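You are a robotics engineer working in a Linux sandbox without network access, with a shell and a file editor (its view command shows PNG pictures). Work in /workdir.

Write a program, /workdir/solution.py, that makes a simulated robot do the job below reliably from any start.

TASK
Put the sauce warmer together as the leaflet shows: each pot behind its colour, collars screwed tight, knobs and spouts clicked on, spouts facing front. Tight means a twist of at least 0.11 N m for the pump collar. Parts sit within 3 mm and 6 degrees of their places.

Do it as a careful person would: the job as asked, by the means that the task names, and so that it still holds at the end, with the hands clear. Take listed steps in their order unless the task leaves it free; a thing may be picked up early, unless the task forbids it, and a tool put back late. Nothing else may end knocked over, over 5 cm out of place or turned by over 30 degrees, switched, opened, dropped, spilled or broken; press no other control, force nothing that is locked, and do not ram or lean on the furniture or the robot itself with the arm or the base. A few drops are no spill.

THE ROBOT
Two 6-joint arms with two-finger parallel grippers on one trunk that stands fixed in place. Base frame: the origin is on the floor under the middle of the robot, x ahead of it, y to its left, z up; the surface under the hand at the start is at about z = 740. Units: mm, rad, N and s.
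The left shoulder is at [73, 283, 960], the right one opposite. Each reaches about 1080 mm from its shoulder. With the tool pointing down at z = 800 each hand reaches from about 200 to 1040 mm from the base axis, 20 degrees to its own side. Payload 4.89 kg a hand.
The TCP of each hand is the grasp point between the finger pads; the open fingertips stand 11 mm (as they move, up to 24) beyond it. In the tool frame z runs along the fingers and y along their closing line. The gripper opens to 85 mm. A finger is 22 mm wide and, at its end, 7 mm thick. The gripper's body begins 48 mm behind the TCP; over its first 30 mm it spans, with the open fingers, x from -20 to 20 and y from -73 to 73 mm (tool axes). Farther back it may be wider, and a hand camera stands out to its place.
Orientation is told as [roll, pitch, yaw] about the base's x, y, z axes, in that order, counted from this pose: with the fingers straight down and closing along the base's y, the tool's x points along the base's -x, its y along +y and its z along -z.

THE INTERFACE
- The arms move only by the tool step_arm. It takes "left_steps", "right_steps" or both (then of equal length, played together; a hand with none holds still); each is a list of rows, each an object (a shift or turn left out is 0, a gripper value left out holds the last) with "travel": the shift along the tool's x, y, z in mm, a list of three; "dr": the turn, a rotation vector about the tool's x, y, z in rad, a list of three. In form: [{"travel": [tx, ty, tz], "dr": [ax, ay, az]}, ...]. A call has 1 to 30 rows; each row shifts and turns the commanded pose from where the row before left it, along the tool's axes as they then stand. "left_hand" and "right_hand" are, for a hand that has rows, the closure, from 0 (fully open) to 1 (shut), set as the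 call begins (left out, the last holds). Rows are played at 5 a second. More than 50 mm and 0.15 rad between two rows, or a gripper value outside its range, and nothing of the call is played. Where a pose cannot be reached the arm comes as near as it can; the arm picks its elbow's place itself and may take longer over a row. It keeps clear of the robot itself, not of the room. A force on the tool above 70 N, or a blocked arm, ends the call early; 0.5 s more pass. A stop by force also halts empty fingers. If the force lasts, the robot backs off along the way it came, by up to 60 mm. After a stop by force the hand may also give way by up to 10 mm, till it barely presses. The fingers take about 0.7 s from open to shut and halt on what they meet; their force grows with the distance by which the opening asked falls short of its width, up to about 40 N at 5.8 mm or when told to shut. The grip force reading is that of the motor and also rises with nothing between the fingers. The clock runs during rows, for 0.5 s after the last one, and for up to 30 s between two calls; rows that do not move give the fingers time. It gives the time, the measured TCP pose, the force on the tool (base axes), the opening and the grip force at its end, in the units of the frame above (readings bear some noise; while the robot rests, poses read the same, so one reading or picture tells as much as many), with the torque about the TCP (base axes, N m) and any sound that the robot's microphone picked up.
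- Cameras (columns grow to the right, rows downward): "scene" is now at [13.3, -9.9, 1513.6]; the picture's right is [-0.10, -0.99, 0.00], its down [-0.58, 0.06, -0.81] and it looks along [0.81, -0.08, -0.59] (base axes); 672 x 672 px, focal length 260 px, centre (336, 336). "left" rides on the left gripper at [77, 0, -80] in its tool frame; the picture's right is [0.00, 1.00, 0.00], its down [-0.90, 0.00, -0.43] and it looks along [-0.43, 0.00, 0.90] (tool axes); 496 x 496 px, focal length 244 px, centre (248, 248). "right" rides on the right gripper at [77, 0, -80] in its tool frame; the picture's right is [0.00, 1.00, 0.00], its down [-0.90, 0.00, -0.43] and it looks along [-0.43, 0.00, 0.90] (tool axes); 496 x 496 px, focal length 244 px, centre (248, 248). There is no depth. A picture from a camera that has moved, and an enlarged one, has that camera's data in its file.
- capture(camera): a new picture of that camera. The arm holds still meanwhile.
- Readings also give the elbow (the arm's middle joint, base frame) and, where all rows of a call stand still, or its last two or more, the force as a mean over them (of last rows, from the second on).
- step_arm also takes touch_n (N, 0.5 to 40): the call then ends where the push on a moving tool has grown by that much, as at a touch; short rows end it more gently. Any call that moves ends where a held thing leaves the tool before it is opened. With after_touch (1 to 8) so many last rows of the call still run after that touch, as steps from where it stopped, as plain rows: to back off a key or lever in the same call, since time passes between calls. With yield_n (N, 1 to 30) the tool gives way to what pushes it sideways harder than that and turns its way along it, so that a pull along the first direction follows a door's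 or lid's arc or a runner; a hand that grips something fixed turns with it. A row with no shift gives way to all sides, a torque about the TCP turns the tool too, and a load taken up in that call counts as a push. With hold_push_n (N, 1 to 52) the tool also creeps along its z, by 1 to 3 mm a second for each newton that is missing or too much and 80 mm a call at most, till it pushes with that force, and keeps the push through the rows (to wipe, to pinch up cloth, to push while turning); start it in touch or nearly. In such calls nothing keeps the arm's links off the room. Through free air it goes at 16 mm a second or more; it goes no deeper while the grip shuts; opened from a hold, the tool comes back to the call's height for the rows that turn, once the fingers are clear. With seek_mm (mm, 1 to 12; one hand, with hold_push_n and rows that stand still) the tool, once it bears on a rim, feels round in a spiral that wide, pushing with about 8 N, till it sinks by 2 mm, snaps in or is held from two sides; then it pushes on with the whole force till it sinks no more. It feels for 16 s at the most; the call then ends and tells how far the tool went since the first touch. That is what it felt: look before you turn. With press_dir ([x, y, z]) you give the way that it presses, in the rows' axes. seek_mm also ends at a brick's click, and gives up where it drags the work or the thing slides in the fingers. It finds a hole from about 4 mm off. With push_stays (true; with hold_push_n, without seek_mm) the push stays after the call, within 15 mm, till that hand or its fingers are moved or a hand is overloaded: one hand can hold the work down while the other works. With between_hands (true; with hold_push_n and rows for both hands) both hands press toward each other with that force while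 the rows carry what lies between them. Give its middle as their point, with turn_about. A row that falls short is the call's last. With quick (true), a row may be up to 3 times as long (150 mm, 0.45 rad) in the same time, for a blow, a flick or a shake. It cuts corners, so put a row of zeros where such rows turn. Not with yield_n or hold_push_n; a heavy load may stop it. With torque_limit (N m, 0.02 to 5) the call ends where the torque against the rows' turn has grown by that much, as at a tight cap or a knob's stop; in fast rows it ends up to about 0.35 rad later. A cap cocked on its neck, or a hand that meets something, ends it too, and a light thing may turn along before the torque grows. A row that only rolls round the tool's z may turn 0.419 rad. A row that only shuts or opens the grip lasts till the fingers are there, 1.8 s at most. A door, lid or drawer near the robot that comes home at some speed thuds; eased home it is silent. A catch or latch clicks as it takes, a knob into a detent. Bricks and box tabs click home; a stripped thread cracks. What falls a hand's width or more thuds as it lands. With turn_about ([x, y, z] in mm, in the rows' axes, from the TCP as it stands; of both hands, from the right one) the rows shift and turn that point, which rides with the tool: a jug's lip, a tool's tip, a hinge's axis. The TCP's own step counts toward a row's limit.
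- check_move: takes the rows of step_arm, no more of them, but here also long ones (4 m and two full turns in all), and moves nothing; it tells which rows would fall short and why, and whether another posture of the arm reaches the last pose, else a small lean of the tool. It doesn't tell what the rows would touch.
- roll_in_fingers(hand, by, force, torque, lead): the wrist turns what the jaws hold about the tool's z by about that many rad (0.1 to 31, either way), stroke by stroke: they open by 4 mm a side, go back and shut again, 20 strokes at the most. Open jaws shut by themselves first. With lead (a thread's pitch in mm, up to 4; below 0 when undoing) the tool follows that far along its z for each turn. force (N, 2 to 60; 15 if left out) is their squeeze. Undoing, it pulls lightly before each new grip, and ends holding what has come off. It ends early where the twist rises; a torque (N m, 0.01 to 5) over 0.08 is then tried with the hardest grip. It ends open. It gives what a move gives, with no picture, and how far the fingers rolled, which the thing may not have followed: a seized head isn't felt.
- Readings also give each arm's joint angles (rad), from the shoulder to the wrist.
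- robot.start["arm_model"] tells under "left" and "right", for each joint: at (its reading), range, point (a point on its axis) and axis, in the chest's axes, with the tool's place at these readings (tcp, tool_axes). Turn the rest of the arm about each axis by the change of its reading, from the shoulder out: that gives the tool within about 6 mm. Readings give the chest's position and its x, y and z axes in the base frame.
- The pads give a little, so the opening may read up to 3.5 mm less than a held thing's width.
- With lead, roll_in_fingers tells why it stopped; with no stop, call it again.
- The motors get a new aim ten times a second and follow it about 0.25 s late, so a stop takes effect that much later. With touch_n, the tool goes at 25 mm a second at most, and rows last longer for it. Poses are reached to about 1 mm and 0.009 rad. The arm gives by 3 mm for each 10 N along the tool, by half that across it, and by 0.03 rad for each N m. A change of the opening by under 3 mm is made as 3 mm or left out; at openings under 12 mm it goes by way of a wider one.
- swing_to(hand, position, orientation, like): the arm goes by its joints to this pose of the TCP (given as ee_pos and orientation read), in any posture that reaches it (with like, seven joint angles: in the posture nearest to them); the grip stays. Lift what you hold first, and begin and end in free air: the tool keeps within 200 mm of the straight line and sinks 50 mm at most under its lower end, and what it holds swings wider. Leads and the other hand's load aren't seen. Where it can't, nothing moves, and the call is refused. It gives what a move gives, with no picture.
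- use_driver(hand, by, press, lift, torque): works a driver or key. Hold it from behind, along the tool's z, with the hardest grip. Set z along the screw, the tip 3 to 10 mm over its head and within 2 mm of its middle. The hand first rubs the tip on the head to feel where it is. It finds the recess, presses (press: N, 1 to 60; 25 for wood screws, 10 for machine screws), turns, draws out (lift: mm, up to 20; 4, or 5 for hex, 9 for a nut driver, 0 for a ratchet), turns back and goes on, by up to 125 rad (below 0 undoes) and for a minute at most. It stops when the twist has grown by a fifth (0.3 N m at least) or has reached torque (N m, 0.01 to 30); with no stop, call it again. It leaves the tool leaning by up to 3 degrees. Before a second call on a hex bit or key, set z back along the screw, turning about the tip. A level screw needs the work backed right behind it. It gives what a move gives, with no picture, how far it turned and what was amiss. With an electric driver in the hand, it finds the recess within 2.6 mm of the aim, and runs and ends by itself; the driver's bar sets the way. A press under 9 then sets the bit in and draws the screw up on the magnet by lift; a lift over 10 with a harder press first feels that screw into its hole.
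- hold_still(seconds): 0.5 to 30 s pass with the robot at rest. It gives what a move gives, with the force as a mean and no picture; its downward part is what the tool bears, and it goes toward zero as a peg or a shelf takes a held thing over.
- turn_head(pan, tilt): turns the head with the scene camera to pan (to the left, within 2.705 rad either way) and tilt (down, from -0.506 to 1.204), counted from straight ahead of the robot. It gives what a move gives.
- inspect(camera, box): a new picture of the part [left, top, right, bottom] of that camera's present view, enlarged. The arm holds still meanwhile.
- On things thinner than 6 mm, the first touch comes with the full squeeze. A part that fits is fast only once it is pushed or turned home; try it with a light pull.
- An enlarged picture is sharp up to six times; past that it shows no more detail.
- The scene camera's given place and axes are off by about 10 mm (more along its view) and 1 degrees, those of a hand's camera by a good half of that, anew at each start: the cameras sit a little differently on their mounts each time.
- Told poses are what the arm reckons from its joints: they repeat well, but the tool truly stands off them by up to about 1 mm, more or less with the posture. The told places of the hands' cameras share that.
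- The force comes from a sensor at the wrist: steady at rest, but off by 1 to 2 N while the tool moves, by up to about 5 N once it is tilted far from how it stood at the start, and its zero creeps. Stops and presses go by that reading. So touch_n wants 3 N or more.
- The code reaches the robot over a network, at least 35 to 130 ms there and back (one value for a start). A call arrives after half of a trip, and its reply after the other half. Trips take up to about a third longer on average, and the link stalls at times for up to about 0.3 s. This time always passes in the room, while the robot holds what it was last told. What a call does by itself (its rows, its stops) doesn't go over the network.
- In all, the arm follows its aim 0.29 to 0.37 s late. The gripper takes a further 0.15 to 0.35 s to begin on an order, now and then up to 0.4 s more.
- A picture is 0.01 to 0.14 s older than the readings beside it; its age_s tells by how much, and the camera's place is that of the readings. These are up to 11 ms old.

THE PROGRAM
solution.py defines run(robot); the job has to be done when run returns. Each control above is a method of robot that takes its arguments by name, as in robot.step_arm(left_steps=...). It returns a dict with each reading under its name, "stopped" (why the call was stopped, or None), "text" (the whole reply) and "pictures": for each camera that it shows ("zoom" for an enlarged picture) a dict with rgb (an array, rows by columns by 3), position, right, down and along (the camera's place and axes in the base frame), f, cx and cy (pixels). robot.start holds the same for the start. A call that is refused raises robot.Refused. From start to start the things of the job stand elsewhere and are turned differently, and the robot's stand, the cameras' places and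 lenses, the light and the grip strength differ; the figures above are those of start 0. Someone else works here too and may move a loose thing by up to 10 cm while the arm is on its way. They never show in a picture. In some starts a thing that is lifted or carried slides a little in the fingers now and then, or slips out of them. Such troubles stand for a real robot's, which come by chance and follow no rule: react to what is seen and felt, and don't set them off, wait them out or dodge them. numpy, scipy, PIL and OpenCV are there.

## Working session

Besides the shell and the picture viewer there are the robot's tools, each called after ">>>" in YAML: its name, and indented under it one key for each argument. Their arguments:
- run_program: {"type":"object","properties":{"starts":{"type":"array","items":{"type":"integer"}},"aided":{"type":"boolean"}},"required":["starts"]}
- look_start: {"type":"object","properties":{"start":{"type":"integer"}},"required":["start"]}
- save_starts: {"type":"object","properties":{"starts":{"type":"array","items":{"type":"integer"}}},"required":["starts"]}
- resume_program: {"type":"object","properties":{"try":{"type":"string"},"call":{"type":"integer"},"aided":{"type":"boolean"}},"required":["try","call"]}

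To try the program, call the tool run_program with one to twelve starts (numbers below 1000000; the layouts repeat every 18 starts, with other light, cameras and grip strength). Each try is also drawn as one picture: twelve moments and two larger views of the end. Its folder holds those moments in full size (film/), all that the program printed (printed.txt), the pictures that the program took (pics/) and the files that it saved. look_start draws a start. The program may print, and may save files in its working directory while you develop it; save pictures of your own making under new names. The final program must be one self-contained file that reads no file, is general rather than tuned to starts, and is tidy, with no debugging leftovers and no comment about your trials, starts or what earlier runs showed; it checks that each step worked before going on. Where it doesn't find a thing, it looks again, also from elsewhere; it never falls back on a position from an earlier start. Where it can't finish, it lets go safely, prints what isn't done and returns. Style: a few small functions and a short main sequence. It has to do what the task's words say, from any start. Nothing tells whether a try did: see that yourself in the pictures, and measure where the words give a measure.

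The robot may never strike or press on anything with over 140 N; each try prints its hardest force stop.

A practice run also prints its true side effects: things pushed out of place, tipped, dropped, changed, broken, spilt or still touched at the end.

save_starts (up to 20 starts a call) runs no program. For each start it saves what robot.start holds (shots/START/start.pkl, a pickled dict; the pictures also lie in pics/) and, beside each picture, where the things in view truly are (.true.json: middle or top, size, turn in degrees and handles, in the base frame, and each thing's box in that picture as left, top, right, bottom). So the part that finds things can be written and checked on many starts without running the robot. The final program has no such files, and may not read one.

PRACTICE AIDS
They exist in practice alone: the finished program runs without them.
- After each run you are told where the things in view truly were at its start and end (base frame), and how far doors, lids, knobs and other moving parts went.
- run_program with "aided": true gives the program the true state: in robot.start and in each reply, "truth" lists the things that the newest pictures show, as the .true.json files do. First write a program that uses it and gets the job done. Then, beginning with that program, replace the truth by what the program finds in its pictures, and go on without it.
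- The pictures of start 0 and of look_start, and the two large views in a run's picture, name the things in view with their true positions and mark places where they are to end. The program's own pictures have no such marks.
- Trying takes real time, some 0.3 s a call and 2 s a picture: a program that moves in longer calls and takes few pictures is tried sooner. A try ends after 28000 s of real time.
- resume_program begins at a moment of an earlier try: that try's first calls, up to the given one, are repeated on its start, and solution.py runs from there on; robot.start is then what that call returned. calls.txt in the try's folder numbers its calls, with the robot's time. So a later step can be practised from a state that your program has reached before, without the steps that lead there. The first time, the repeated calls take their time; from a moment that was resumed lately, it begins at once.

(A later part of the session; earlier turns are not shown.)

```bash
cd /workdir; cat src/c_vision.py
```

```text
# ---------------------------------------------------------------- seeing

class View:
    """A picture, the pose of its camera, and the things that may hide others in it."""

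    def __init__(self, picture, camera, blockers=()):
        self.camera, self.blockers = camera, list(blockers)
        self.f = picture["f"]
        self.centre = np.array([picture["cx"], picture["cy"]]) - 0.5
        self.rgb = picture["rgb"].astype(np.float32)
        self.image = cv2.GaussianBlur(np.sqrt(self.rgb + 10), (0, 0), 0.8)

    @property
    def eye(self):
        return self.camera[:3, 3]

    def project(self, points):
        local = (points - self.eye) @ self.camera[:3, :3]
        return self.centre + self.f * local[..., :2] / np.maximum(local[..., 2:], 1)

    def cells(self, points, shifts):
        """Rows and columns of the points under each of the shifts; outside the picture, those of its border."""
        still, moved = ((a @ self.camera[:3, :3]).T.astype(np.float32) for a in (points - self.eye, shifts))
        x, y, z = still[:, None] + moved[:, :, None]
        scale = self.f / z.clip(1)
        return [(a * scale + float(c + 0.5)).astype(np.int32).clip(0, len(self.rgb) - 1) for a, c in zip((y, x), self.centre[::-1])]

    def scale(self, points):
        """Pixels for each mm at these points."""
        return self.f / np.maximum((points - self.eye) @ self.camera[:3, 2], 1)

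    def shows(self, pixels, margin=3):
        return ((pixels > margin) & (pixels < np.array(self.rgb.shape[1::-1]) - margin)).all(-1)

    def normals(self, points, tangents):
        along = unit(self.project(points + 0.05 * tangents) - self.project(points))
        return along[..., ::-1] * [1, -1]


def told_camera(picture):
    axes = np.array([picture[key] for key in ("right", "down", "along")]).T
    return frame(picture["position"], Rotation.from_matrix(axes).as_rotvec())


def sample(image, pixels):
    pixels = pixels.astype(np.float32)
    return cv2.remap(image, pixels[..., 0], pixels[..., 1], cv2.INTER_LINEAR, borderMode=cv2.BORDER_REPLICATE)


def hidden(shape, eye, points):
    """Which points the shape's solids hide from the eye (all in the shape's frame)."""
    rays = eye - points
    rays = np.where(np.abs(rays) < 1e-6, 1e-6, rays)
    result = np.zeros(len(points), bool)
    for x, y, radius, low, high in shape.drums:
        offset, flat = points[:, :2] - (x, y), (rays[:, :2] ** 2).sum(1)
        middle = -(offset * rays[:, :2]).sum(1) / flat
        half = np.sqrt(np.maximum(middle ** 2 - ((offset ** 2).sum(1) - (radius - 0.3) ** 2) / flat, 0))
        ends = (np.array([[low + 0.3], [high - 0.3]]) - points[:, 2]) / rays[:, 2]
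        result |= (np.maximum(middle - half, ends.min(0)).clip(0) < np.minimum(middle + half, ends.max(0)).clip(None, 1))
    for low, high in shape.boxes:
        ends = (np.array([np.add(low, 0.3), np.subtract(high, 0.3)])[:, None] - points) / rays
        result |= ends.min(0).max(1).clip(0) < ends.max(0).min(1).clip(None, 1)
    return result


def outline(shape, eye, step, extra=()):
    """Points on the edges that the eye sees, and their directions (all in the shape's frame)."""
    curves = shape.lines + list(extra)
    for line, radius in shape.tubes:
        line = resample(line, step)[0]
        along = unit(np.gradient(line, axis=0))
        side = np.cross(along, eye - line)
        near = radius / np.linalg.norm(side, axis=1, keepdims=True).clip(radius)
        curves += [line + radius * (near * unit(np.cross(side, along)) + way * np.sqrt(1 - near ** 2) * unit(side))
                   for way in (1, -1)]
    points, tangents = (np.concatenate(part) for part in zip(*(resample(curve, step) for curve in curves)))
    seen = ~hidden(shape, eye, points)
    return points[seen], tangents[seen]


def visible_edges(view, shape, pose, step):
    points, tangents = outline(shape, apply(inv(pose), view.eye), step)
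    points, tangents = apply(pose, points), tangents @ pose[:3, :3].T
    seen = view.shows(view.project(points))
    for other in view.blockers:
        seen &= ~hidden(other.shape, apply(inv(other.pose), view.eye), apply(inv(other.pose), points))
    return points[seen], tangents[seen]


def match_edges(view, shape, pose, reach):
    """For each outline point: the way to the picture's edge (mm, within reach), its normal and its weight."""
    points, tangents = visible_edges(view, shape, pose, shape.step)
    if len(points) < 12:
        return points[:0], points[:0], np.zeros(0), np.zeros(0)
    pixels, normals, scale = view.project(points), view.normals(points, tangents), view.scale(points)
    span = max(3, int(np.ceil(reach * np.median(scale))))
    offsets = np.arange(-span - 2, span + 3)
    across = pixels[:, None] + offsets[:, None] * normals[:, None]
    along = normals[:, None, ::-1] * [1, -1] * max(3, 0.8 * shape.step * np.median(scale))
    profile = np.mean([sample(view.image, across + k * along) for k in np.linspace(-1, 1, 7)], 0)
    slope = np.linalg.norm(profile[:, 2:] - profile[:, :-2], axis=2)
    before, peak, after = slope[:, :-2], slope[:, 1:-1], slope[:, 2:]
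    strength = peak / (peak + 0.35) * ((peak >= before) & (peak >= after))
    best = (strength * np.exp(-0.7 * (offsets[2:-2] / span) ** 2)).argmax(1)
    before, peak, after, strength = (a[np.arange(len(best)), best] for a in (before, peak, after, strength))
    gap = best - span + np.clip(0.5 * (after - before) / np.maximum(2 * peak - before - after, 1e-6), -0.5, 0.5)
    ways = unit(np.cross(tangents, points - view.eye))
    gain = ((view.project(points + 0.1 * ways) - pixels) * normals).sum(1) * 10
    return points, ways, gap / gain, strength ** 2


def fit(views, shape, guess, slack, reach=3.0, mount_slack=None):
    """Fits the shape's outline to the pictures. slack says how far the pose may be from the guess (three
    shifts and three turns); with mount_slack the camera's mounting is fitted too.
    Returns the share of the outline that lies on edges, and the pose."""
    pivot = frame(apply(guess, shape.middle))
    prior = 1 / np.square(np.r_[slack, np.full(6, 1e-9) if mount_slack is None else mount_slack] + 1e-9)
    cameras, change, pose = [view.camera for view in views], np.zeros(12), guess
    finest = np.median([1.2 / view.scale(pivot[:3, 3]) for view in views]).clip(0.25)
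    for reach in np.r_[np.geomspace(max(reach, 2 * finest), 2 * finest, 7), 2 * finest]:
        rows, gaps, weights = [], [], []
        for view in views:
            points, ways, gap, weight = match_edges(view, shape, pose, reach)
            own = [ways, np.cross(points - apply(pose, shape.middle), ways)]
            mount = [-a @ view.camera[:3, :3] for a in (ways, np.cross(points - view.eye, ways))]
            rows.append(np.hstack(own + mount))
            gaps.append(gap)
            weights.append(weight)
        rows, gaps, weights = np.vstack(rows), np.concatenate(gaps), np.concatenate(weights)
        if not len(gaps):
            return 0.0, guess
        step = np.zeros(12)
        for width in (reach, reach / 2, reach / 3):
            trust = weights / (1 + ((gaps - rows @ step) / width) ** 2) ** 2 / (4 * finest * reach)
            step = np.linalg.solve(rows.T * trust @ rows + np.diag(prior), rows.T @ (trust * gaps) - prior * change)
        change += step
        pose = pivot @ frame(change[:3], change[3:6]) @ inv(pivot) @ guess
        for view, camera in zip(views, cameras):
            view.camera = camera @ frame(change[6:9], change[9:])
    return float(np.mean((np.abs(gaps - rows @ step) < 1.2 * finest) & (weights > 0.1))), pose


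@lru_cache(2)
def edge_evidence(view, blur):
    """For eight directions: how surely an edge with that normal lies within blur pixels."""
    gx, gy = (cv2.Sobel(view.image, cv2.CV_32F, *order) / 4 for order in ((1, 0), (0, 1)))
    xx, yy, xy = (cv2.GaussianBlur((a * b).sum(2), (0, 0), 0.7) for a, b in ((gx, gx), (gy, gy), (gx, gy)))
    power = xx + yy + 1e-6
    disc = cv2.getStructuringElement(cv2.MORPH_ELLIPSE, (2 * blur + 1,) * 2)
    agreement = [((xx - yy) * np.cos(a) + 2 * xy * np.sin(a)) / power for a in np.arange(8) * np.pi / 4]
    maps = np.array([cv2.dilate((power / (power + 0.3) * a.clip(0) ** 3).astype(np.float32), disc) for a in agreement])
    maps[:, [0, -1]] = maps[:, :, [0, -1]] = 0
    return maps - 0.4 * np.roll(maps, 4, axis=0)


def search(view, shape, centre, half, attitudes, ground=None):
    """The likeliest poses of the shape within half of centre, on the ground if given, each with its score."""
    grid = 1.3 * shape.step if ground is None else 3
    evidence = edge_evidence(view, int(np.ceil(0.5 * grid * view.scale(centre))))
    count = np.ceil(half / 60)
    patch = half / count
    square = np.array([(x, y, 0) for x, y in product(np.arange(-patch, patch, grid), repeat=2)])
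    hits = []
    for dx, dy in product((2 * np.arange(count) + 1) * patch - half, repeat=2):
        middle = centre + (dx, dy, 0)
        shifts = square if ground is None else square - np.outer(ground.headroom(middle + square), UP)
        for pose in (shifted(turned, middle) for turned in attitudes):
            points, tangents = outline(shape, apply(inv(pose), view.eye), 2.5 * shape.step, shape.grain)
            points = apply(pose, points)
            normals = view.normals(points, tangents @ pose[:3, :3].T)
            channel = np.round(np.arctan2(normals[:, 1], normals[:, 0]) * 8 / np.pi).astype(int) % 8
            scores = evidence[(channel, *view.cells(points, shifts))].mean(1)
            hits += [(scores[i], shifted(pose, shifts[i])) for i in np.argsort(-scores)[:60 if ground is None else 1:3]]
    return distinct(hits, 15 if ground is None else 3)


def distinct(hits, distance):
    """The (score, pose) pairs from the best down, without those near a better one."""
    kept = []
    for score, pose in sorted(hits, key=first, reverse=True)[:300]:
        if all(apart(pose, other) > distance for _, other in kept):
            kept.append((score, pose))
    return kept


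def settle(views, shape, guess, reach=3.0, loose=1.0):
    """Fits a resting thing; loose says how far its height and lean may be off the guess."""
    return fit(views, shape, guess, (6, 6, min(loose, 6), 0.01 * loose, 0.01 * loose, 0.2), reach)


def orient(view, pose):
    """The pump body's pose, turned to where the picture shows its outlet nipple."""
    def support(turned):
        _, _, gaps, weights = match_edges(view, OUTLET, turned, 1.0)
        return np.sum(np.sqrt(weights) * np.exp(-gaps ** 2))

    return max((pose @ frame(turn=yaw * UP) for yaw in np.arange(0, 2 * np.pi, 0.035)), key=support)


def spot(view, shape, centre, half):
    """Upright things of this shape near centre, the surest first, each with its sureness."""
    hits = []
    for score, pose in search(view, shape, centre, half, [frame(turn=yaw * UP) for yaw in shape.yaws])[:4]:
        quality, pose = settle([view], shape, pose, loose=0)
        hits.append((score * quality, pose))
    return distinct(hits, 15)


def spot_fallen(view, shape, centre, half, ground):
    """The same for things that lie on the ground in any way."""
    rolls, yaws = ANY[::3] if shape is SPOUT else (0,), np.arange(32) * np.pi / 16
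    turns = [(yaw, 0, 0) for yaw in yaws] + list(product(yaws, (0.4, 0.8, 1.2, np.pi / 2), rolls)) + [(0, np.pi, 0)]
    attitudes = [shape.lying(frame(turn=Rotation.from_euler("ZYZ", turn).as_rotvec())) for turn in turns]
    hits = []
    for _, pose in search(view, shape, centre, half, attitudes, ground)[:40]:
        quality, pose = settle([view], shape, pose, 5, loose=20)
        hits.append((quality * search(view, shape, pose[:3, 3], 2, [attitude(pose)])[0][0], pose))
    return distinct(hits, 3)


def colour_at(view, points):
    return np.log(np.median(sample(view.rgb, view.project(points)[None])[0], 0) + 5)


class Camera:
    """Takes enlarged pictures; its owner keeps camera (its pose) up to date."""

    def __init__(self, robot, name, picture):
        self.robot, self.name, self.picture = robot, name, picture

    def look(self, points, blockers=(), margin=8):
        whole, size = View(self.picture, self.camera), len(self.picture["rgb"])
        pixels, margin = whole.project(points), margin * whole.scale(points.mean(0))
        low, high = (pixels.min(0) - margin).clip(0, size), (pixels.max(0) + margin).clip(0, size)
        side = int(np.clip(max(high - low), size / 10, size))
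        left, top = (int(edge) for edge in ((low + high - side) / 2).clip(0, size - side))
        reply = self.robot.inspect(camera=self.name, box=[left, top, left + side, top + side])
        return View(reply["pictures"]["zoom"], self.camera, blockers)


class Head(Camera):
    def __init__(self, robot):
        robot.turn_head(pan=0.1, tilt=0.72)
        super().__init__(robot, "scene", robot.capture(camera="scene")["pictures"]["scene"])
        self.camera = told_camera(self.picture)
```

```bash
cd /workdir; cat src/d_arm.py src/e_plan.py
```

```text
# ---------------------------------------------------------------- the arms

def tool_pose(tips, yaw, tilt, width):
    """The tool with its fingertips at tips, closing on the level and leaning forward by tilt."""
    return frame(tips, yaw * UP) @ frame(turn=(0, np.pi - tilt, 0)) @ frame((0, 0, -fingertip(width)))


def facing(pose):
    """The tool's yaw."""
    return np.arctan2(-pose[0, 1], pose[1, 1])


def between(start, end, stride):
    """Poses from start (left out) to end; the tool turns by way of facing forward."""
    swing = facing(end) - facing(start)
    swing = swing if abs(wrap(swing)) > 0.5 else wrap(swing)
    rest = turn_of(inv(start) @ upright(0, 0, 0, -swing) @ end)
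    shift = end[:3, 3] - start[:3, 3]
    count = int(max(np.linalg.norm(shift) / stride, (abs(swing) + np.linalg.norm(rest)) / 0.14)) + 1
    return [shifted(spun(start @ frame(turn=rest * s), start[:3, 3], swing * s), shift * s)
            for s in np.arange(1, count + 1) / count]


class Arm(Camera):
    def __init__(self, robot, side):
        super().__init__(robot, side, robot.start["pictures"][side])
        self.sign = 1 if side == "left" else -1
        self.shoulder = np.array([60, 420 * self.sign, 960])
        self.home = tool_pose((380, 600 * self.sign, 1030), 0, 0, 0)
        self.held, self.hold, self.plan, self.heard = None, None, None, ""
        self.note(robot.start)
        self.mount = inv(self.pose) @ told_camera(self.picture)

    def note(self, reply):
        turn = Rotation.from_euler("xyz", reply[self.name + "_orientation"]).as_rotvec()
        self.pose = frame(reply[self.name + "_ee_pos"], turn) @ frame(turn=(0, np.pi, 0))
        self.opening = int(reply[self.name + "_opening"])
        self.push, self.twist = reply[self.name + "_contact_force"][2], reply[self.name + "_moment"][2]
        self.heard += reply["text"]
        if self.held:
            self.held.pose = self.pose @ self.hold

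    @property
    def camera(self):
        return self.pose @ self.mount

    @property
    def fingers(self):
        return Thing(hand_shape(self.opening, self.opening + 1, False), self.pose)

    def heading(self, point):
        return np.arctan2(*(point - self.shoulder)[1::-1])

    def slack(self, pose):
        """By how many mm the arm could still stretch at this tool pose; below 0 it is out of reach."""
        along = pose[:3, 2]
        wrist = pose[:3, 3] - 242 * along - self.shoulder
        plane = np.arctan2(wrist[1], wrist[0]) + self.sign * np.arcsin(min(1, 134 / np.hypot(*wrist[:2])))
        ahead = np.array([np.cos(plane), np.sin(plane), 0])
        link = unit(np.cross(along, np.cross(UP, ahead)))
        roll = np.arctan2(np.cross(link, pose[:3, 0]) @ along, -link @ pose[:3, 0])
        if abs(roll) > 2.85 or abs(facing(pose)) > 2.85:
            return -1
        return 806 - np.hypot((wrist - 100 * link) @ ahead, wrist[2] - 100 * link[2])

    def play(self, rows, **options):
        """Plays the rows and tells whether they were stopped."""
        for row in range(0, len(rows), 30):
            try:
                reply = self.robot.step_arm(**{self.name + "_steps": rows[row:row + 30]}, **options)
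            except self.robot.Refused as refusal:
                raise Trouble(f"a move was refused ({refusal})") from None
            self.note(reply)
            if reply["stopped"]:
                return True
        return False

    def move(self, *goals, stride=40, **options):
        """Goes straight from goal to goal and tells whether it was stopped."""
        rows, at = [], self.pose
        for goal in goals:
            for pose in between(at, goal, stride):
                step = inv(at) @ pose
                rows.append({"travel": step[:3, 3].round(1).tolist(), "dr": turn_of(step).tolist()})
                at = at @ frame(rows[-1]["travel"], rows[-1]["dr"])
        return self.play(rows + [{}], **options)

    def go(self, *goals, stride=40):
        """Moves through free air."""
        stopped, miss = self.move(*goals, stride=stride), inv(self.pose) @ goals[-1]
        self.check_grip()
        if stopped or np.linalg.norm(miss[:3, 3]) > 12 or np.linalg.norm(turn_of(miss)) > 0.06:
            raise Trouble("the arm did not get where it was sent")

    def feel(self, goal, force=4):
        """Moves slowly until the goal or a touch, and tells whether it touched."""
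        return self.move(goal, stride=3, touch_n=force)

    def press(self, force, way=0.0):
        """Pushes down until the force is reached; way is how far the work may sink meanwhile."""
        self.move(raised(self.pose, -way - 0.65 * force), stride=1.5, touch_n=force)

    def ease(self):
        """Takes the push off."""
        if self.push > 3:
            self.move(raised(self.pose, 0.5 * self.push), stride=4)

    def grip(self, width):
        self.play([{}], **{self.name + "_hand": float(np.clip(1 - width / 85, 0, 1))})

    def take(self, thing):
        self.held, self.hold = thing, inv(self.pose) @ thing.pose

    def check_grip(self):
        if self.held and not -3.5 < self.opening - self.plan.step.width < 9:
            raise Trouble(f"the fingers do not hold the {self.held.shape.name}")

    def release(self, width):
        self.ease()
        self.held = None
        self.grip(width)

    def carrying(self, pose):
        """The tool pose that brings the held thing to this pose."""
        return pose @ inv(self.hold)


# ---------------------------------------------------------------- planning

class Relief:
    """The heights of the things on the table, each widened by a margin."""
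    CORNER, SIZE = np.array([100, -1000]), (2000, 1300)

    def __init__(self, things, margin, above=0.0):
        self.heights = np.full(self.SIZE, TABLE + above, np.float32)
        solids = [apply(thing.pose, solid) for thing in things for solid in thing.shape.solids]
        for solid in sorted(solids, key=lambda points: points[:, 2].max()):
            hull, top = cv2.convexHull(np.round(solid[:, :2] - self.CORNER).astype(np.int32)), solid[:, 2].max() + above
            cv2.fillConvexPoly(self.heights, hull, top)
            cv2.polylines(self.heights, [hull], True, top, 2 * margin)

    def headroom(self, points):
        x, y = np.round(points[:, :2] - self.CORNER).astype(int).clip(0, np.array(self.SIZE[::-1]) - 1).T
        return points[:, 2] - self.heights[y, x]


class Room:
    """Judges tool poses among these things; the hand has to come near those that are close."""

    def __init__(self, things, close):
        self.tight = Relief(things, 2, 1)
        self.wide = Relief([thing for thing in things if thing not in close], 16)

    def cost(self, arm, pose, hand, rise):
        """What speaks against this pose and the rise from it; infinite if it cannot be taken."""
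        tilt = np.pi - lean_of(pose)
        points = apply(pose, hand.cloud)
        if tilt > 1.25 or self.tight.headroom(points).min() < 0:
            return np.inf
        slack = min(arm.slack(pose), arm.slack(raised(pose, rise)))
        if slack < 0:
            return np.inf
        crowding = np.sqrt(np.mean(self.wide.headroom(points) < 10))
        sideways = abs(wrap(facing(pose) - arm.heading(pose[:3, 3])))
        return 4 * crowding + max(0, 1 - slack / 30) + 0.12 * sideways + 0.5 * tilt


def clash(step, grasp, way=UP):
    """Whether the hand, coming to this grasp against the way, would run into the part (all in the part's frame)."""
    hand, tool = hand_shape(step.width + 2, step.gape + 4), shifted(grasp, -1.5 * way)
    return (hidden(step.shape, 1e4 * way, apply(tool, hand.cloud)).any()
            or hidden(hand, apply(inv(tool), -1e4 * way), apply(inv(tool), step.shape.cloud)).any())


def route(arm, goal, things):
    """Poses that lead up, over all things and down to the goal."""
    relief = Relief([thing for thing in things if thing is not arm.held], 25)
    cloud = hand_shape(arm.opening, arm.opening).cloud
    if arm.held:
        cloud = np.vstack([cloud, apply(arm.hold, arm.held.shape.cloud)])
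    line = [arm.pose] + between(arm.pose, goal, 38)
    for bow in (0, 50, 100, 160):
        way = [shifted(pose, (-bow * np.sin(np.pi * i / (len(line) - 1)), 0, 0)) for i, pose in enumerate(line)]
        need = np.array([pose[2, 3] + max(18 - relief.headroom(points).min(), CRUISE - points[:, 2].min())
                         for pose in way for points in [apply(pose, cloud)]])
        level = np.minimum(np.maximum.accumulate(need), np.maximum.accumulate(need[::-1])[::-1])
        level = np.maximum(level, np.linspace(max(level[0], arm.pose[2, 3]), max(level[-1], goal[2, 3]), len(way)))
        way = [raised(pose, z - pose[2, 3]) for pose, z in zip(way, level)]
        if min(map(arm.slack, way[1:])) > -8:
            return [way[0], *way, way[-1], goal]
    raise Trouble("there is no clear way for the arm")


@dataclass
class Step:
    """How one kind of part is held and where it goes."""
    shape: Shape
    width: float         # between the pads
    gape: float          # opening before and after
    low: float           # lowest point of the fingers above the part's foot
    into: Shape          # the part that takes it
    mouth: tuple         # where they first meet, on that part
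    depth: float         # how far the hand then brings it down
    push: float          # N
    sinks: float = 0.0   # how much further down it ends
    aside: float = 0.0   # of the grip from the part's axis

    def grasp(self, yaw, tilt, side=1):
        """The tool pose in the part's frame."""
        tips = (10 * np.tan(tilt) * bool(self.aside), side * self.aside, self.low + 11 * np.sin(tilt))
        return upright(0, 0, 0, yaw) @ tool_pose(tips, 0, tilt, self.width)


STEPS = {step.shape: step for step in (
    Step(POT, 4, 28, 75, HOUSING, (0, 0, 80), 68, 10, aside=43),
    Step(BODY, 28, 42, 101.5, POT, (0, 0, 100), 94, 14),
    Step(SPRING, 19, 40, 52, BODY, (0, 0, 122), 49, 0, sinks=69),
    Step(PLUNGER, 10, 34, 58, BODY, (0, 0, 122), 48, 5),
    Step(COLLAR, 38, 54, 3, PLUNGER, (0, 0, 85), 43, 6, sinks=6),
    Step(SPOUT, 9, 28, 24.5, BODY, (NIPPLE, 0, 114), 15, 32),
    Step(KNOB, 34, 52, 6, PLUNGER, (0, 0, 85), 12, 25))}
TILTS = (0, 0.12, 0.25, 0.38, 0.5, 0.62, 0.75)


@dataclass
class Plan:
    cost: float
    arm: Arm
    part: Thing
    step: Step
    grasp: np.ndarray    # the tool in the part's frame
    way: np.ndarray      # from where the hand comes
    spin: float = 0.0    # by how much the part arrives turned from its goal


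def plan_transfer(arms, things, part, goal, close):
    """The best way to bring a part that stands more or less upright to the goal."""
    step, others = STEPS[part.shape], [thing for thing in things if thing is not part]
    there, here = Room(others, close), Room(others, ())
    rise = max(step.depth + HOVER, CRUISE - goal[2, 3])
    opened, opening = hand_shape(step.gape, step.gape), hand_shape(step.width, step.gape)
    yaws = np.array((0, np.pi) if part.shape is SPOUT else ANY)
    spins = wrap(yaws - yaws[:, None])
    turning = {BODY: 2 + abs(spins), SPOUT: np.inf}.get(part.shape, 0.03 * abs(spins))
    plans = []
    for arm, tilt, side in product(arms, TILTS, (1, -1)[:1 + bool(step.aside)]):
        grasps = [step.grasp(yaw, tilt, side) for yaw in yaws]
        picks = [np.inf if lean_of(part.pose) > 0.6 or (part.shape is BODY and clash(step, grasp))
                 else here.cost(arm, part.pose @ grasp, opened, CRUISE - part.place[2]) for grasp in grasps]
        puts = [there.cost(arm, goal @ grasp, opening, rise) for grasp in grasps]
        costs = np.add.outer(picks, puts) + np.where(abs(spins) < 0.01, 0, turning)
        pick, put = np.unravel_index(costs.argmin(), costs.shape)
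        plans.append(Plan(costs[pick, put], arm, part, step, grasps[pick], part.pose[:3, 2], spins[pick, put]))
    return min(plans, key=lambda plan: plan.cost)


def crosswise_grips(arms, room, part):
    """Plans for taking a part, however it lies, across one of its round pieces."""
    above = part.pose[2, :3]
    for line, radius in (tube for tube in part.shape.tubes if 4 < tube[1] < 20):
        step = replace(STEPS[part.shape], width=2 * radius, gape=2 * radius + 20)
        hand, (points, tangents) = hand_shape(step.gape, step.gape), resample(line, 7)
        for point, along in zip(apply(part.pose, points), tangents @ part.pose[:3, :3].T):
            yaws = np.arctan2(along[1], along[0]) + np.array(ANY[::3 if abs(along[2]) > 0.98 else 12])
            for yaw, tilt, bite, side in product(yaws, np.arange(-0.9, 1, 0.15), (8, 5, 3), (1, -1)):
                pose = tool_pose(point, yaw, tilt, step.width) @ frame((side * (11 - bite), 0, bite))
                flaw = 4 / bite + np.linalg.norm(point - part.middle) / 60 + np.random.uniform(0, 0.2)
                cost, arm = min(((room.cost(arm, pose, hand, CRUISE - TABLE), arm) for arm in arms), key=first)
                if np.isfinite(cost) and not clash(step, inv(part.pose) @ pose, above):
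                    yield Plan(cost + flaw, arm, part, step, inv(part.pose) @ pose, UP)


def plan_rest(plan, room, rests):
    """The best of these (drawback, pose) pairs for setting the part down with the plan's grasp, with its cost."""
    hand = hand_shape(plan.step.width, plan.step.gape)
    return min([(np.inf, None)] + [(drawback + room.cost(plan.arm, pose @ plan.grasp, hand, CRUISE - TABLE), pose)
                                   for drawback, pose in rests], key=first)


def plan_rescue(arms, room, part, rests):
    """The best grip for bringing a part to one of these rests."""
    least, best = np.inf, None
    for plan in sorted(crosswise_grips(arms, room, part), key=lambda plan: plan.cost):
        better = [rest for rest in rests if plan.cost + rest[0] < least]
        least, best = min((least, best), (plan.cost + plan_rest(plan, room, better)[0], plan), key=first)
    if best is None:
        raise Trouble(f"no hand can take the {part.shape.name}")
    return best


def plan_stroke(arms, things, close, part, low, by):
    """The arm, its grasp and the angle for turning a seated part as far toward by as one stroke can."""
    step = replace(STEPS[part.shape], low=low)
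    room = Room([thing for thing in things if thing is not part], close)
    hand, pace = hand_shape(step.gape, step.gape), 0.2 * np.sign(by)
    strokes = []
    for arm, tilt in product(arms, TILTS[:5]):
        grasps = [step.grasp(arm.heading(part.place) + pace * i - yaw_of(part.pose), tilt) for i in range(-13, 14)]
        costs = np.array([room.cost(arm, part.pose @ grasp, hand, 75) for grasp in grasps] + [np.inf])
        for i, grasp in enumerate(grasps):
            angle = min(abs(by), 0.2 * (np.isinf(costs[i:]).argmax() - 1))
            if angle > 0 and not (part.shape is BODY and clash(step, grasp)):
                cost = costs[i:i + int(angle / 0.2) + 1].mean() + 3 * tilt - 1.5 * np.log(angle)
                strokes.append((cost, arm, grasp, angle * np.sign(by)))
    if not strokes:
        raise Trouble(f"there is no room to turn the {part.shape.name}")
    return min(strokes, key=first)[1:]
```

```bash
cd /workdir; cat src/f_survey.py
```

```text
# ---------------------------------------------------------------- the bench and what stands on it

@dataclass(eq=False)
class Well:
    name: str
    y: float
    parts: dict
    colour: np.ndarray = None    # of its label


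class Bench:
    def __init__(self, robot):
        self.arms = [Arm(robot, "left"), Arm(robot, "right")]
        self.head = Head(robot)
        self.housing, self.wells, self.things = None, [], []
        self.lost = []      # things as they were last known
        self.places = []    # on the table, where parts have been

    @property
    def seated(self):
        return [part for well in self.wells for part in well.parts.values()]

    @property
    def carrier(self):
        return next((arm for arm in self.arms if arm.held), None)

    def loose(self, shape):
        taken = self.seated + [arm.held for arm in self.arms]
        return [thing for thing in self.things if thing.shape is shape and thing not in taken]

    def lacks(self, shape):
        return sum(thing.shape is shape for thing in self.things) < 2

    def besides(self, part):
        return [thing for thing in self.things if thing is not part]

    def forget(self, thing):
        self.things.remove(thing)
        self.lost.append(thing)

    def travel(self, arm, goal):
        self.park(but=arm)
        arm.go(*route(arm, goal, self.things))

    def park(self, but=None):
        for arm in self.arms:
            if arm is not but and apart(arm.pose, arm.home) > 20:
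                arm.go(*route(arm, arm.home, self.things))

    def visit(self, point, distance, turn=0.0):
        """Brings the camera of a free hand over the point, and gives that arm."""
        arms = sorted((arm for arm in self.arms if not arm.held), key=lambda arm: apart(arm.pose, frame(point)))
        poses = [(arm, vantage(arm, point, turn, tilt + abs(turn) / 3, distance))
                 for tilt, arm in product((0, 0.15, 0.3, 0.45, 0.6), arms)]
        arm, pose = max(poses, key=lambda pair: min(pair[0].slack(pair[1]), 10))
        self.park(but=arm)
        arm.move(*route(arm, pose, self.things)[:-1])
        return arm

    def look(self, arm, *subjects, margin=8):
        """A picture of these things by the arm's camera."""
        return arm.look(np.vstack([thing.cloud for thing in subjects]), self.things + [arm.fingers], margin)


def region(centre, half, height=110):
    return centre + np.array(list(product((-half, half), (-half, half), (0, height))))


def vantage(arm, point, turn, tilt, distance):
    """The tool pose from which the hand's camera sees the point."""
    pose = tool_pose(point, arm.heading(point) + turn, tilt, 0)
    return shifted(pose, point - apply(pose, arm.mount[:3, 3] + distance * np.array([-0.34, 0, 0.94])))


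def find_housing(bench):
    centre = np.array([840, 80, TABLE])
    view = bench.head.look(region(centre, 420))
    sureness, pose = spot(view, HOUSING, centre, 300)[0]
    if sureness < SURE:
        raise Trouble("the housing is not to be seen")
    bench.housing = Thing(HOUSING, pose)
    bench.things = [bench.housing]
    bench.wells = [Well(name, y, {HOUSING: bench.housing}) for name, y in zip(("left", "right"), WELLS)]
    view.blockers = list(bench.things)
    bench.things += [Thing(LEAFLET, pose) for _, pose in spot(view, LEAFLET, pose[:3, 3] + (180, 0, 0), 120)[:1]]


def calibrate_hand(bench, arm):
    """Finds the camera's true mounting, and the housing's pose, from several views of the housing."""
    housing, views = bench.housing, []
    for turn, tilt in ((0, 0.3), (0.9, 0.35), (0, 0.8), (-0.9, 0.35)):
        poses = (vantage(arm, housing.place + 70 * UP, turn, tilt + more, 290) for more in (0, 0.15, 0.3))
        bench.travel(arm, max(poses, key=lambda pose: min(arm.slack(pose), 5)))
        views.append(arm.look(housing.cloud, [arm.fingers], margin=20))
    pose = spot(views[0], HOUSING, np.r_[housing.place[:2], TABLE], 60)[0][1]
    for reach in (14, 5, 2):
        quality, pose = fit(views, HOUSING, upright(*pose[:2, 3], TABLE, yaw_of(pose)), (9, 9, 1, 0, 0, 0.1), reach,
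                            mount_slack=(6, 6, 6, 0.012, 0.012, 0.012))
    if quality < 0.7:
        raise Trouble("the views of the housing do not agree")
    housing.pose, arm.mount = pose, inv(arm.pose) @ views[-1].camera


def calibrate_head(bench):
    """Corrects the scene camera by the housing's known pose, and reads the labels' colours."""
    bench.park()
    housing = bench.housing
    view = bench.head.look(housing.cloud, margin=50)
    seen = spot(view, HOUSING, np.r_[housing.place[:2], TABLE], 60)[0][1]
    view.camera = shifted(view.camera, housing.place - seen[:3, 3])
    for reach in (6, 2):
        fit([view], HOUSING, housing.pose, np.zeros(6), reach, mount_slack=(15, 15, 15, 0.02, 0.02, 0.02))
    bench.head.camera = view.camera
    for well in bench.wells:
        well.colour = colour_at(view, apply(housing.pose, [(-69, well.y + y, z) for y in (-30, 0, 30) for z in (35, 57)]))


def sightings(bench, centre, view, shape):
    """Where the view seems to show this shape standing: on the draining blocks or on the table."""
    seats = {PLUNGER: [(0, 0, 4)], SPOUT: [(0, y, 24) for y in PEGS]}.get(shape)
    if not seats:
        return spot(view, shape, centre, 170)
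    fits = [max((settle([view], shape, block.pose @ frame(seat), loose=0) for seat in seats), key=first)
            for block in bench.loose(BLOCK) if np.abs(block.place - centre).max() < 170]
    return [(0.8 * quality, pose) for quality, pose in fits]


def adopt(bench, view, shape, pose, avoided=()):
    """Notes a thing that the view shows, unless others take up its room."""
    thing = Thing(shape, pose, colour_at(view, apply(pose, circle(43, 100))))
    taken = Relief([other for other in (*bench.things, *avoided) if other.shape is not BLOCK], 0)
    if bench.lacks(shape) and np.mean(taken.headroom(thing.cloud) < -5) < 0.25:
        bench.things.append(thing)


def gather(bench, sights, shape):
    """Notes the standing things of this shape that the pictures show and that are not known yet."""
    hits = []
    for centre, view in sights:
        view.blockers += [thing for thing in bench.things if thing not in view.blockers]
        hits += [(sureness, pose, view) for sureness, pose in sightings(bench, centre, view, shape) if sureness > SURE]
    for _, pose, view in sorted(hits, key=first, reverse=True):
        adopt(bench, view, shape, pose, [thing for thing in bench.lost if thing.shape is shape])


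def see_around(bench, shape, guesses, views=()):
    """Looks from two sides, and notes the part if one of the guessed poses leads to it."""
    likely = Thing(shape, guesses[0])
    views = [*views, *(bench.look(bench.visit(likely.middle, 230, turn), likely, margin=30) for turn in (0.8, -0.8))]
    quality, pose = max((settle(views, shape, guess, 5, loose=20) for guess in guesses), key=first)
    if quality > GOOD:
        adopt(bench, views[-1], shape, upright(*pose[:3, 3], yaw_of(pose)) if lean_of(pose) < 0.04 else pose)


def hunt(bench, centre, view, shape):
    """Notes a part of this shape that lies around centre in any way."""
    ground = Relief([thing for thing in bench.things if thing.shape in (HOUSING, BLOCK, BODY)], 0)
    known = [thing.middle for thing in bench.things if thing.shape is shape]
    hits = [(sureness, Thing(shape, pose)) for sureness, pose in spot_fallen(view, shape, centre, 130, ground)]
    found = [part for sureness, part in hits if sureness > SURE and all(np.linalg.norm(part.middle - k) > 20 for k in known)]
    guesses = [shifted(part.pose, depth * unit(view.eye - part.middle)) for part in found[:5] for depth in (0, -10, 10, -20, 20)]
    if guesses:
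        see_around(bench, shape, guesses, [view])


def look_around(bench, centre, shapes):
    """Looks for the missing things of these shapes with a hand's camera."""
    arm = bench.visit(centre, 320)
    view = arm.look(region(centre, 140, 50), bench.things + [arm.fingers], margin=0)
    for shape in filter(bench.lacks, shapes):
        if shape is not BLOCK and any(thing.shape is shape for thing in bench.lost):
            hunt(bench, centre, view, shape)
        else:
            gather(bench, [(centre, view)], shape)


def take_stock(bench):
    """Looks, from ever new places, until two of each part are known."""
    shapes, near = (POT, BODY, BLOCK, COLLAR, KNOB, PLUNGER, SPOUT, SPRING), bench.housing.place + (110, 0, 0)
    for shape, thing in {thing.shape: thing for thing in bench.lost}.items():
        if bench.lacks(shape):
            near = np.r_[thing.middle[:2], TABLE]
            look_around(bench, near, [shape])
    if any(map(bench.lacks, shapes)):
        bench.park()
        tiles = [np.array([x, y, TABLE]) for x in (700, 980) for y in (-340, -40, 260, 560)]
        sights = [(centre, bench.head.look(region(centre, 165), margin=0)) for centre in tiles]
        for shape in filter(bench.lacks, shapes):
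            gather(bench, sights, shape)
    stations = [bench.housing.place + (x, y, 0) for x in (110, -130) for y in (0, 220, -220, 440, -440)]
    for centre in sorted(stations, key=lambda station: np.linalg.norm(station - near)):
        if any(map(bench.lacks, STEPS)):
            look_around(bench, centre, shapes)


def refit(views, thing, reach=3.0):
    """Brings a resting thing's pose up to date and tells whether the pictures show it there."""
    for view in views:
        view.blockers = [other for other in view.blockers if other is not thing]
    quality, pose = settle(views, thing.shape, thing.pose, reach)
    if quality < 0.8:
        for _, guess in search(views[0], thing.shape, thing.place, 12, [attitude(thing.pose)])[:2]:
            quality, pose = max((quality, pose), settle(views, thing.shape, guess, reach), key=first)
    for view in views:
        view.blockers.append(thing)
    if quality > GOOD:
        thing.pose = pose
    return quality > GOOD


def review(bench):
    """Follows the housing if it has moved, and forgets the loose things that are not seen in their places."""
    bench.park()
    housing, was = bench.housing, bench.housing.pose
    view = bench.head.look(region(housing.place, 230), bench.seated)
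    if not refit([view], housing):
        housing.pose = spot(view, HOUSING, np.r_[housing.place[:2], TABLE], 120)[0][1]
    for part in set(bench.seated) - {housing}:
        part.pose = housing.pose @ inv(was) @ part.pose
    for thing in [thing for shape in (BLOCK, *STEPS) for thing in bench.loose(shape)]:
        if not refit([bench.head.look(thing.cloud, bench.things, 20)], thing):
            bench.forget(thing)
    take_stock(bench)


def survey(bench):
    bench.park()
    find_housing(bench)
    for arm in bench.arms:
        calibrate_hand(bench, arm)
    calibrate_head(bench)
    take_stock(bench)
```

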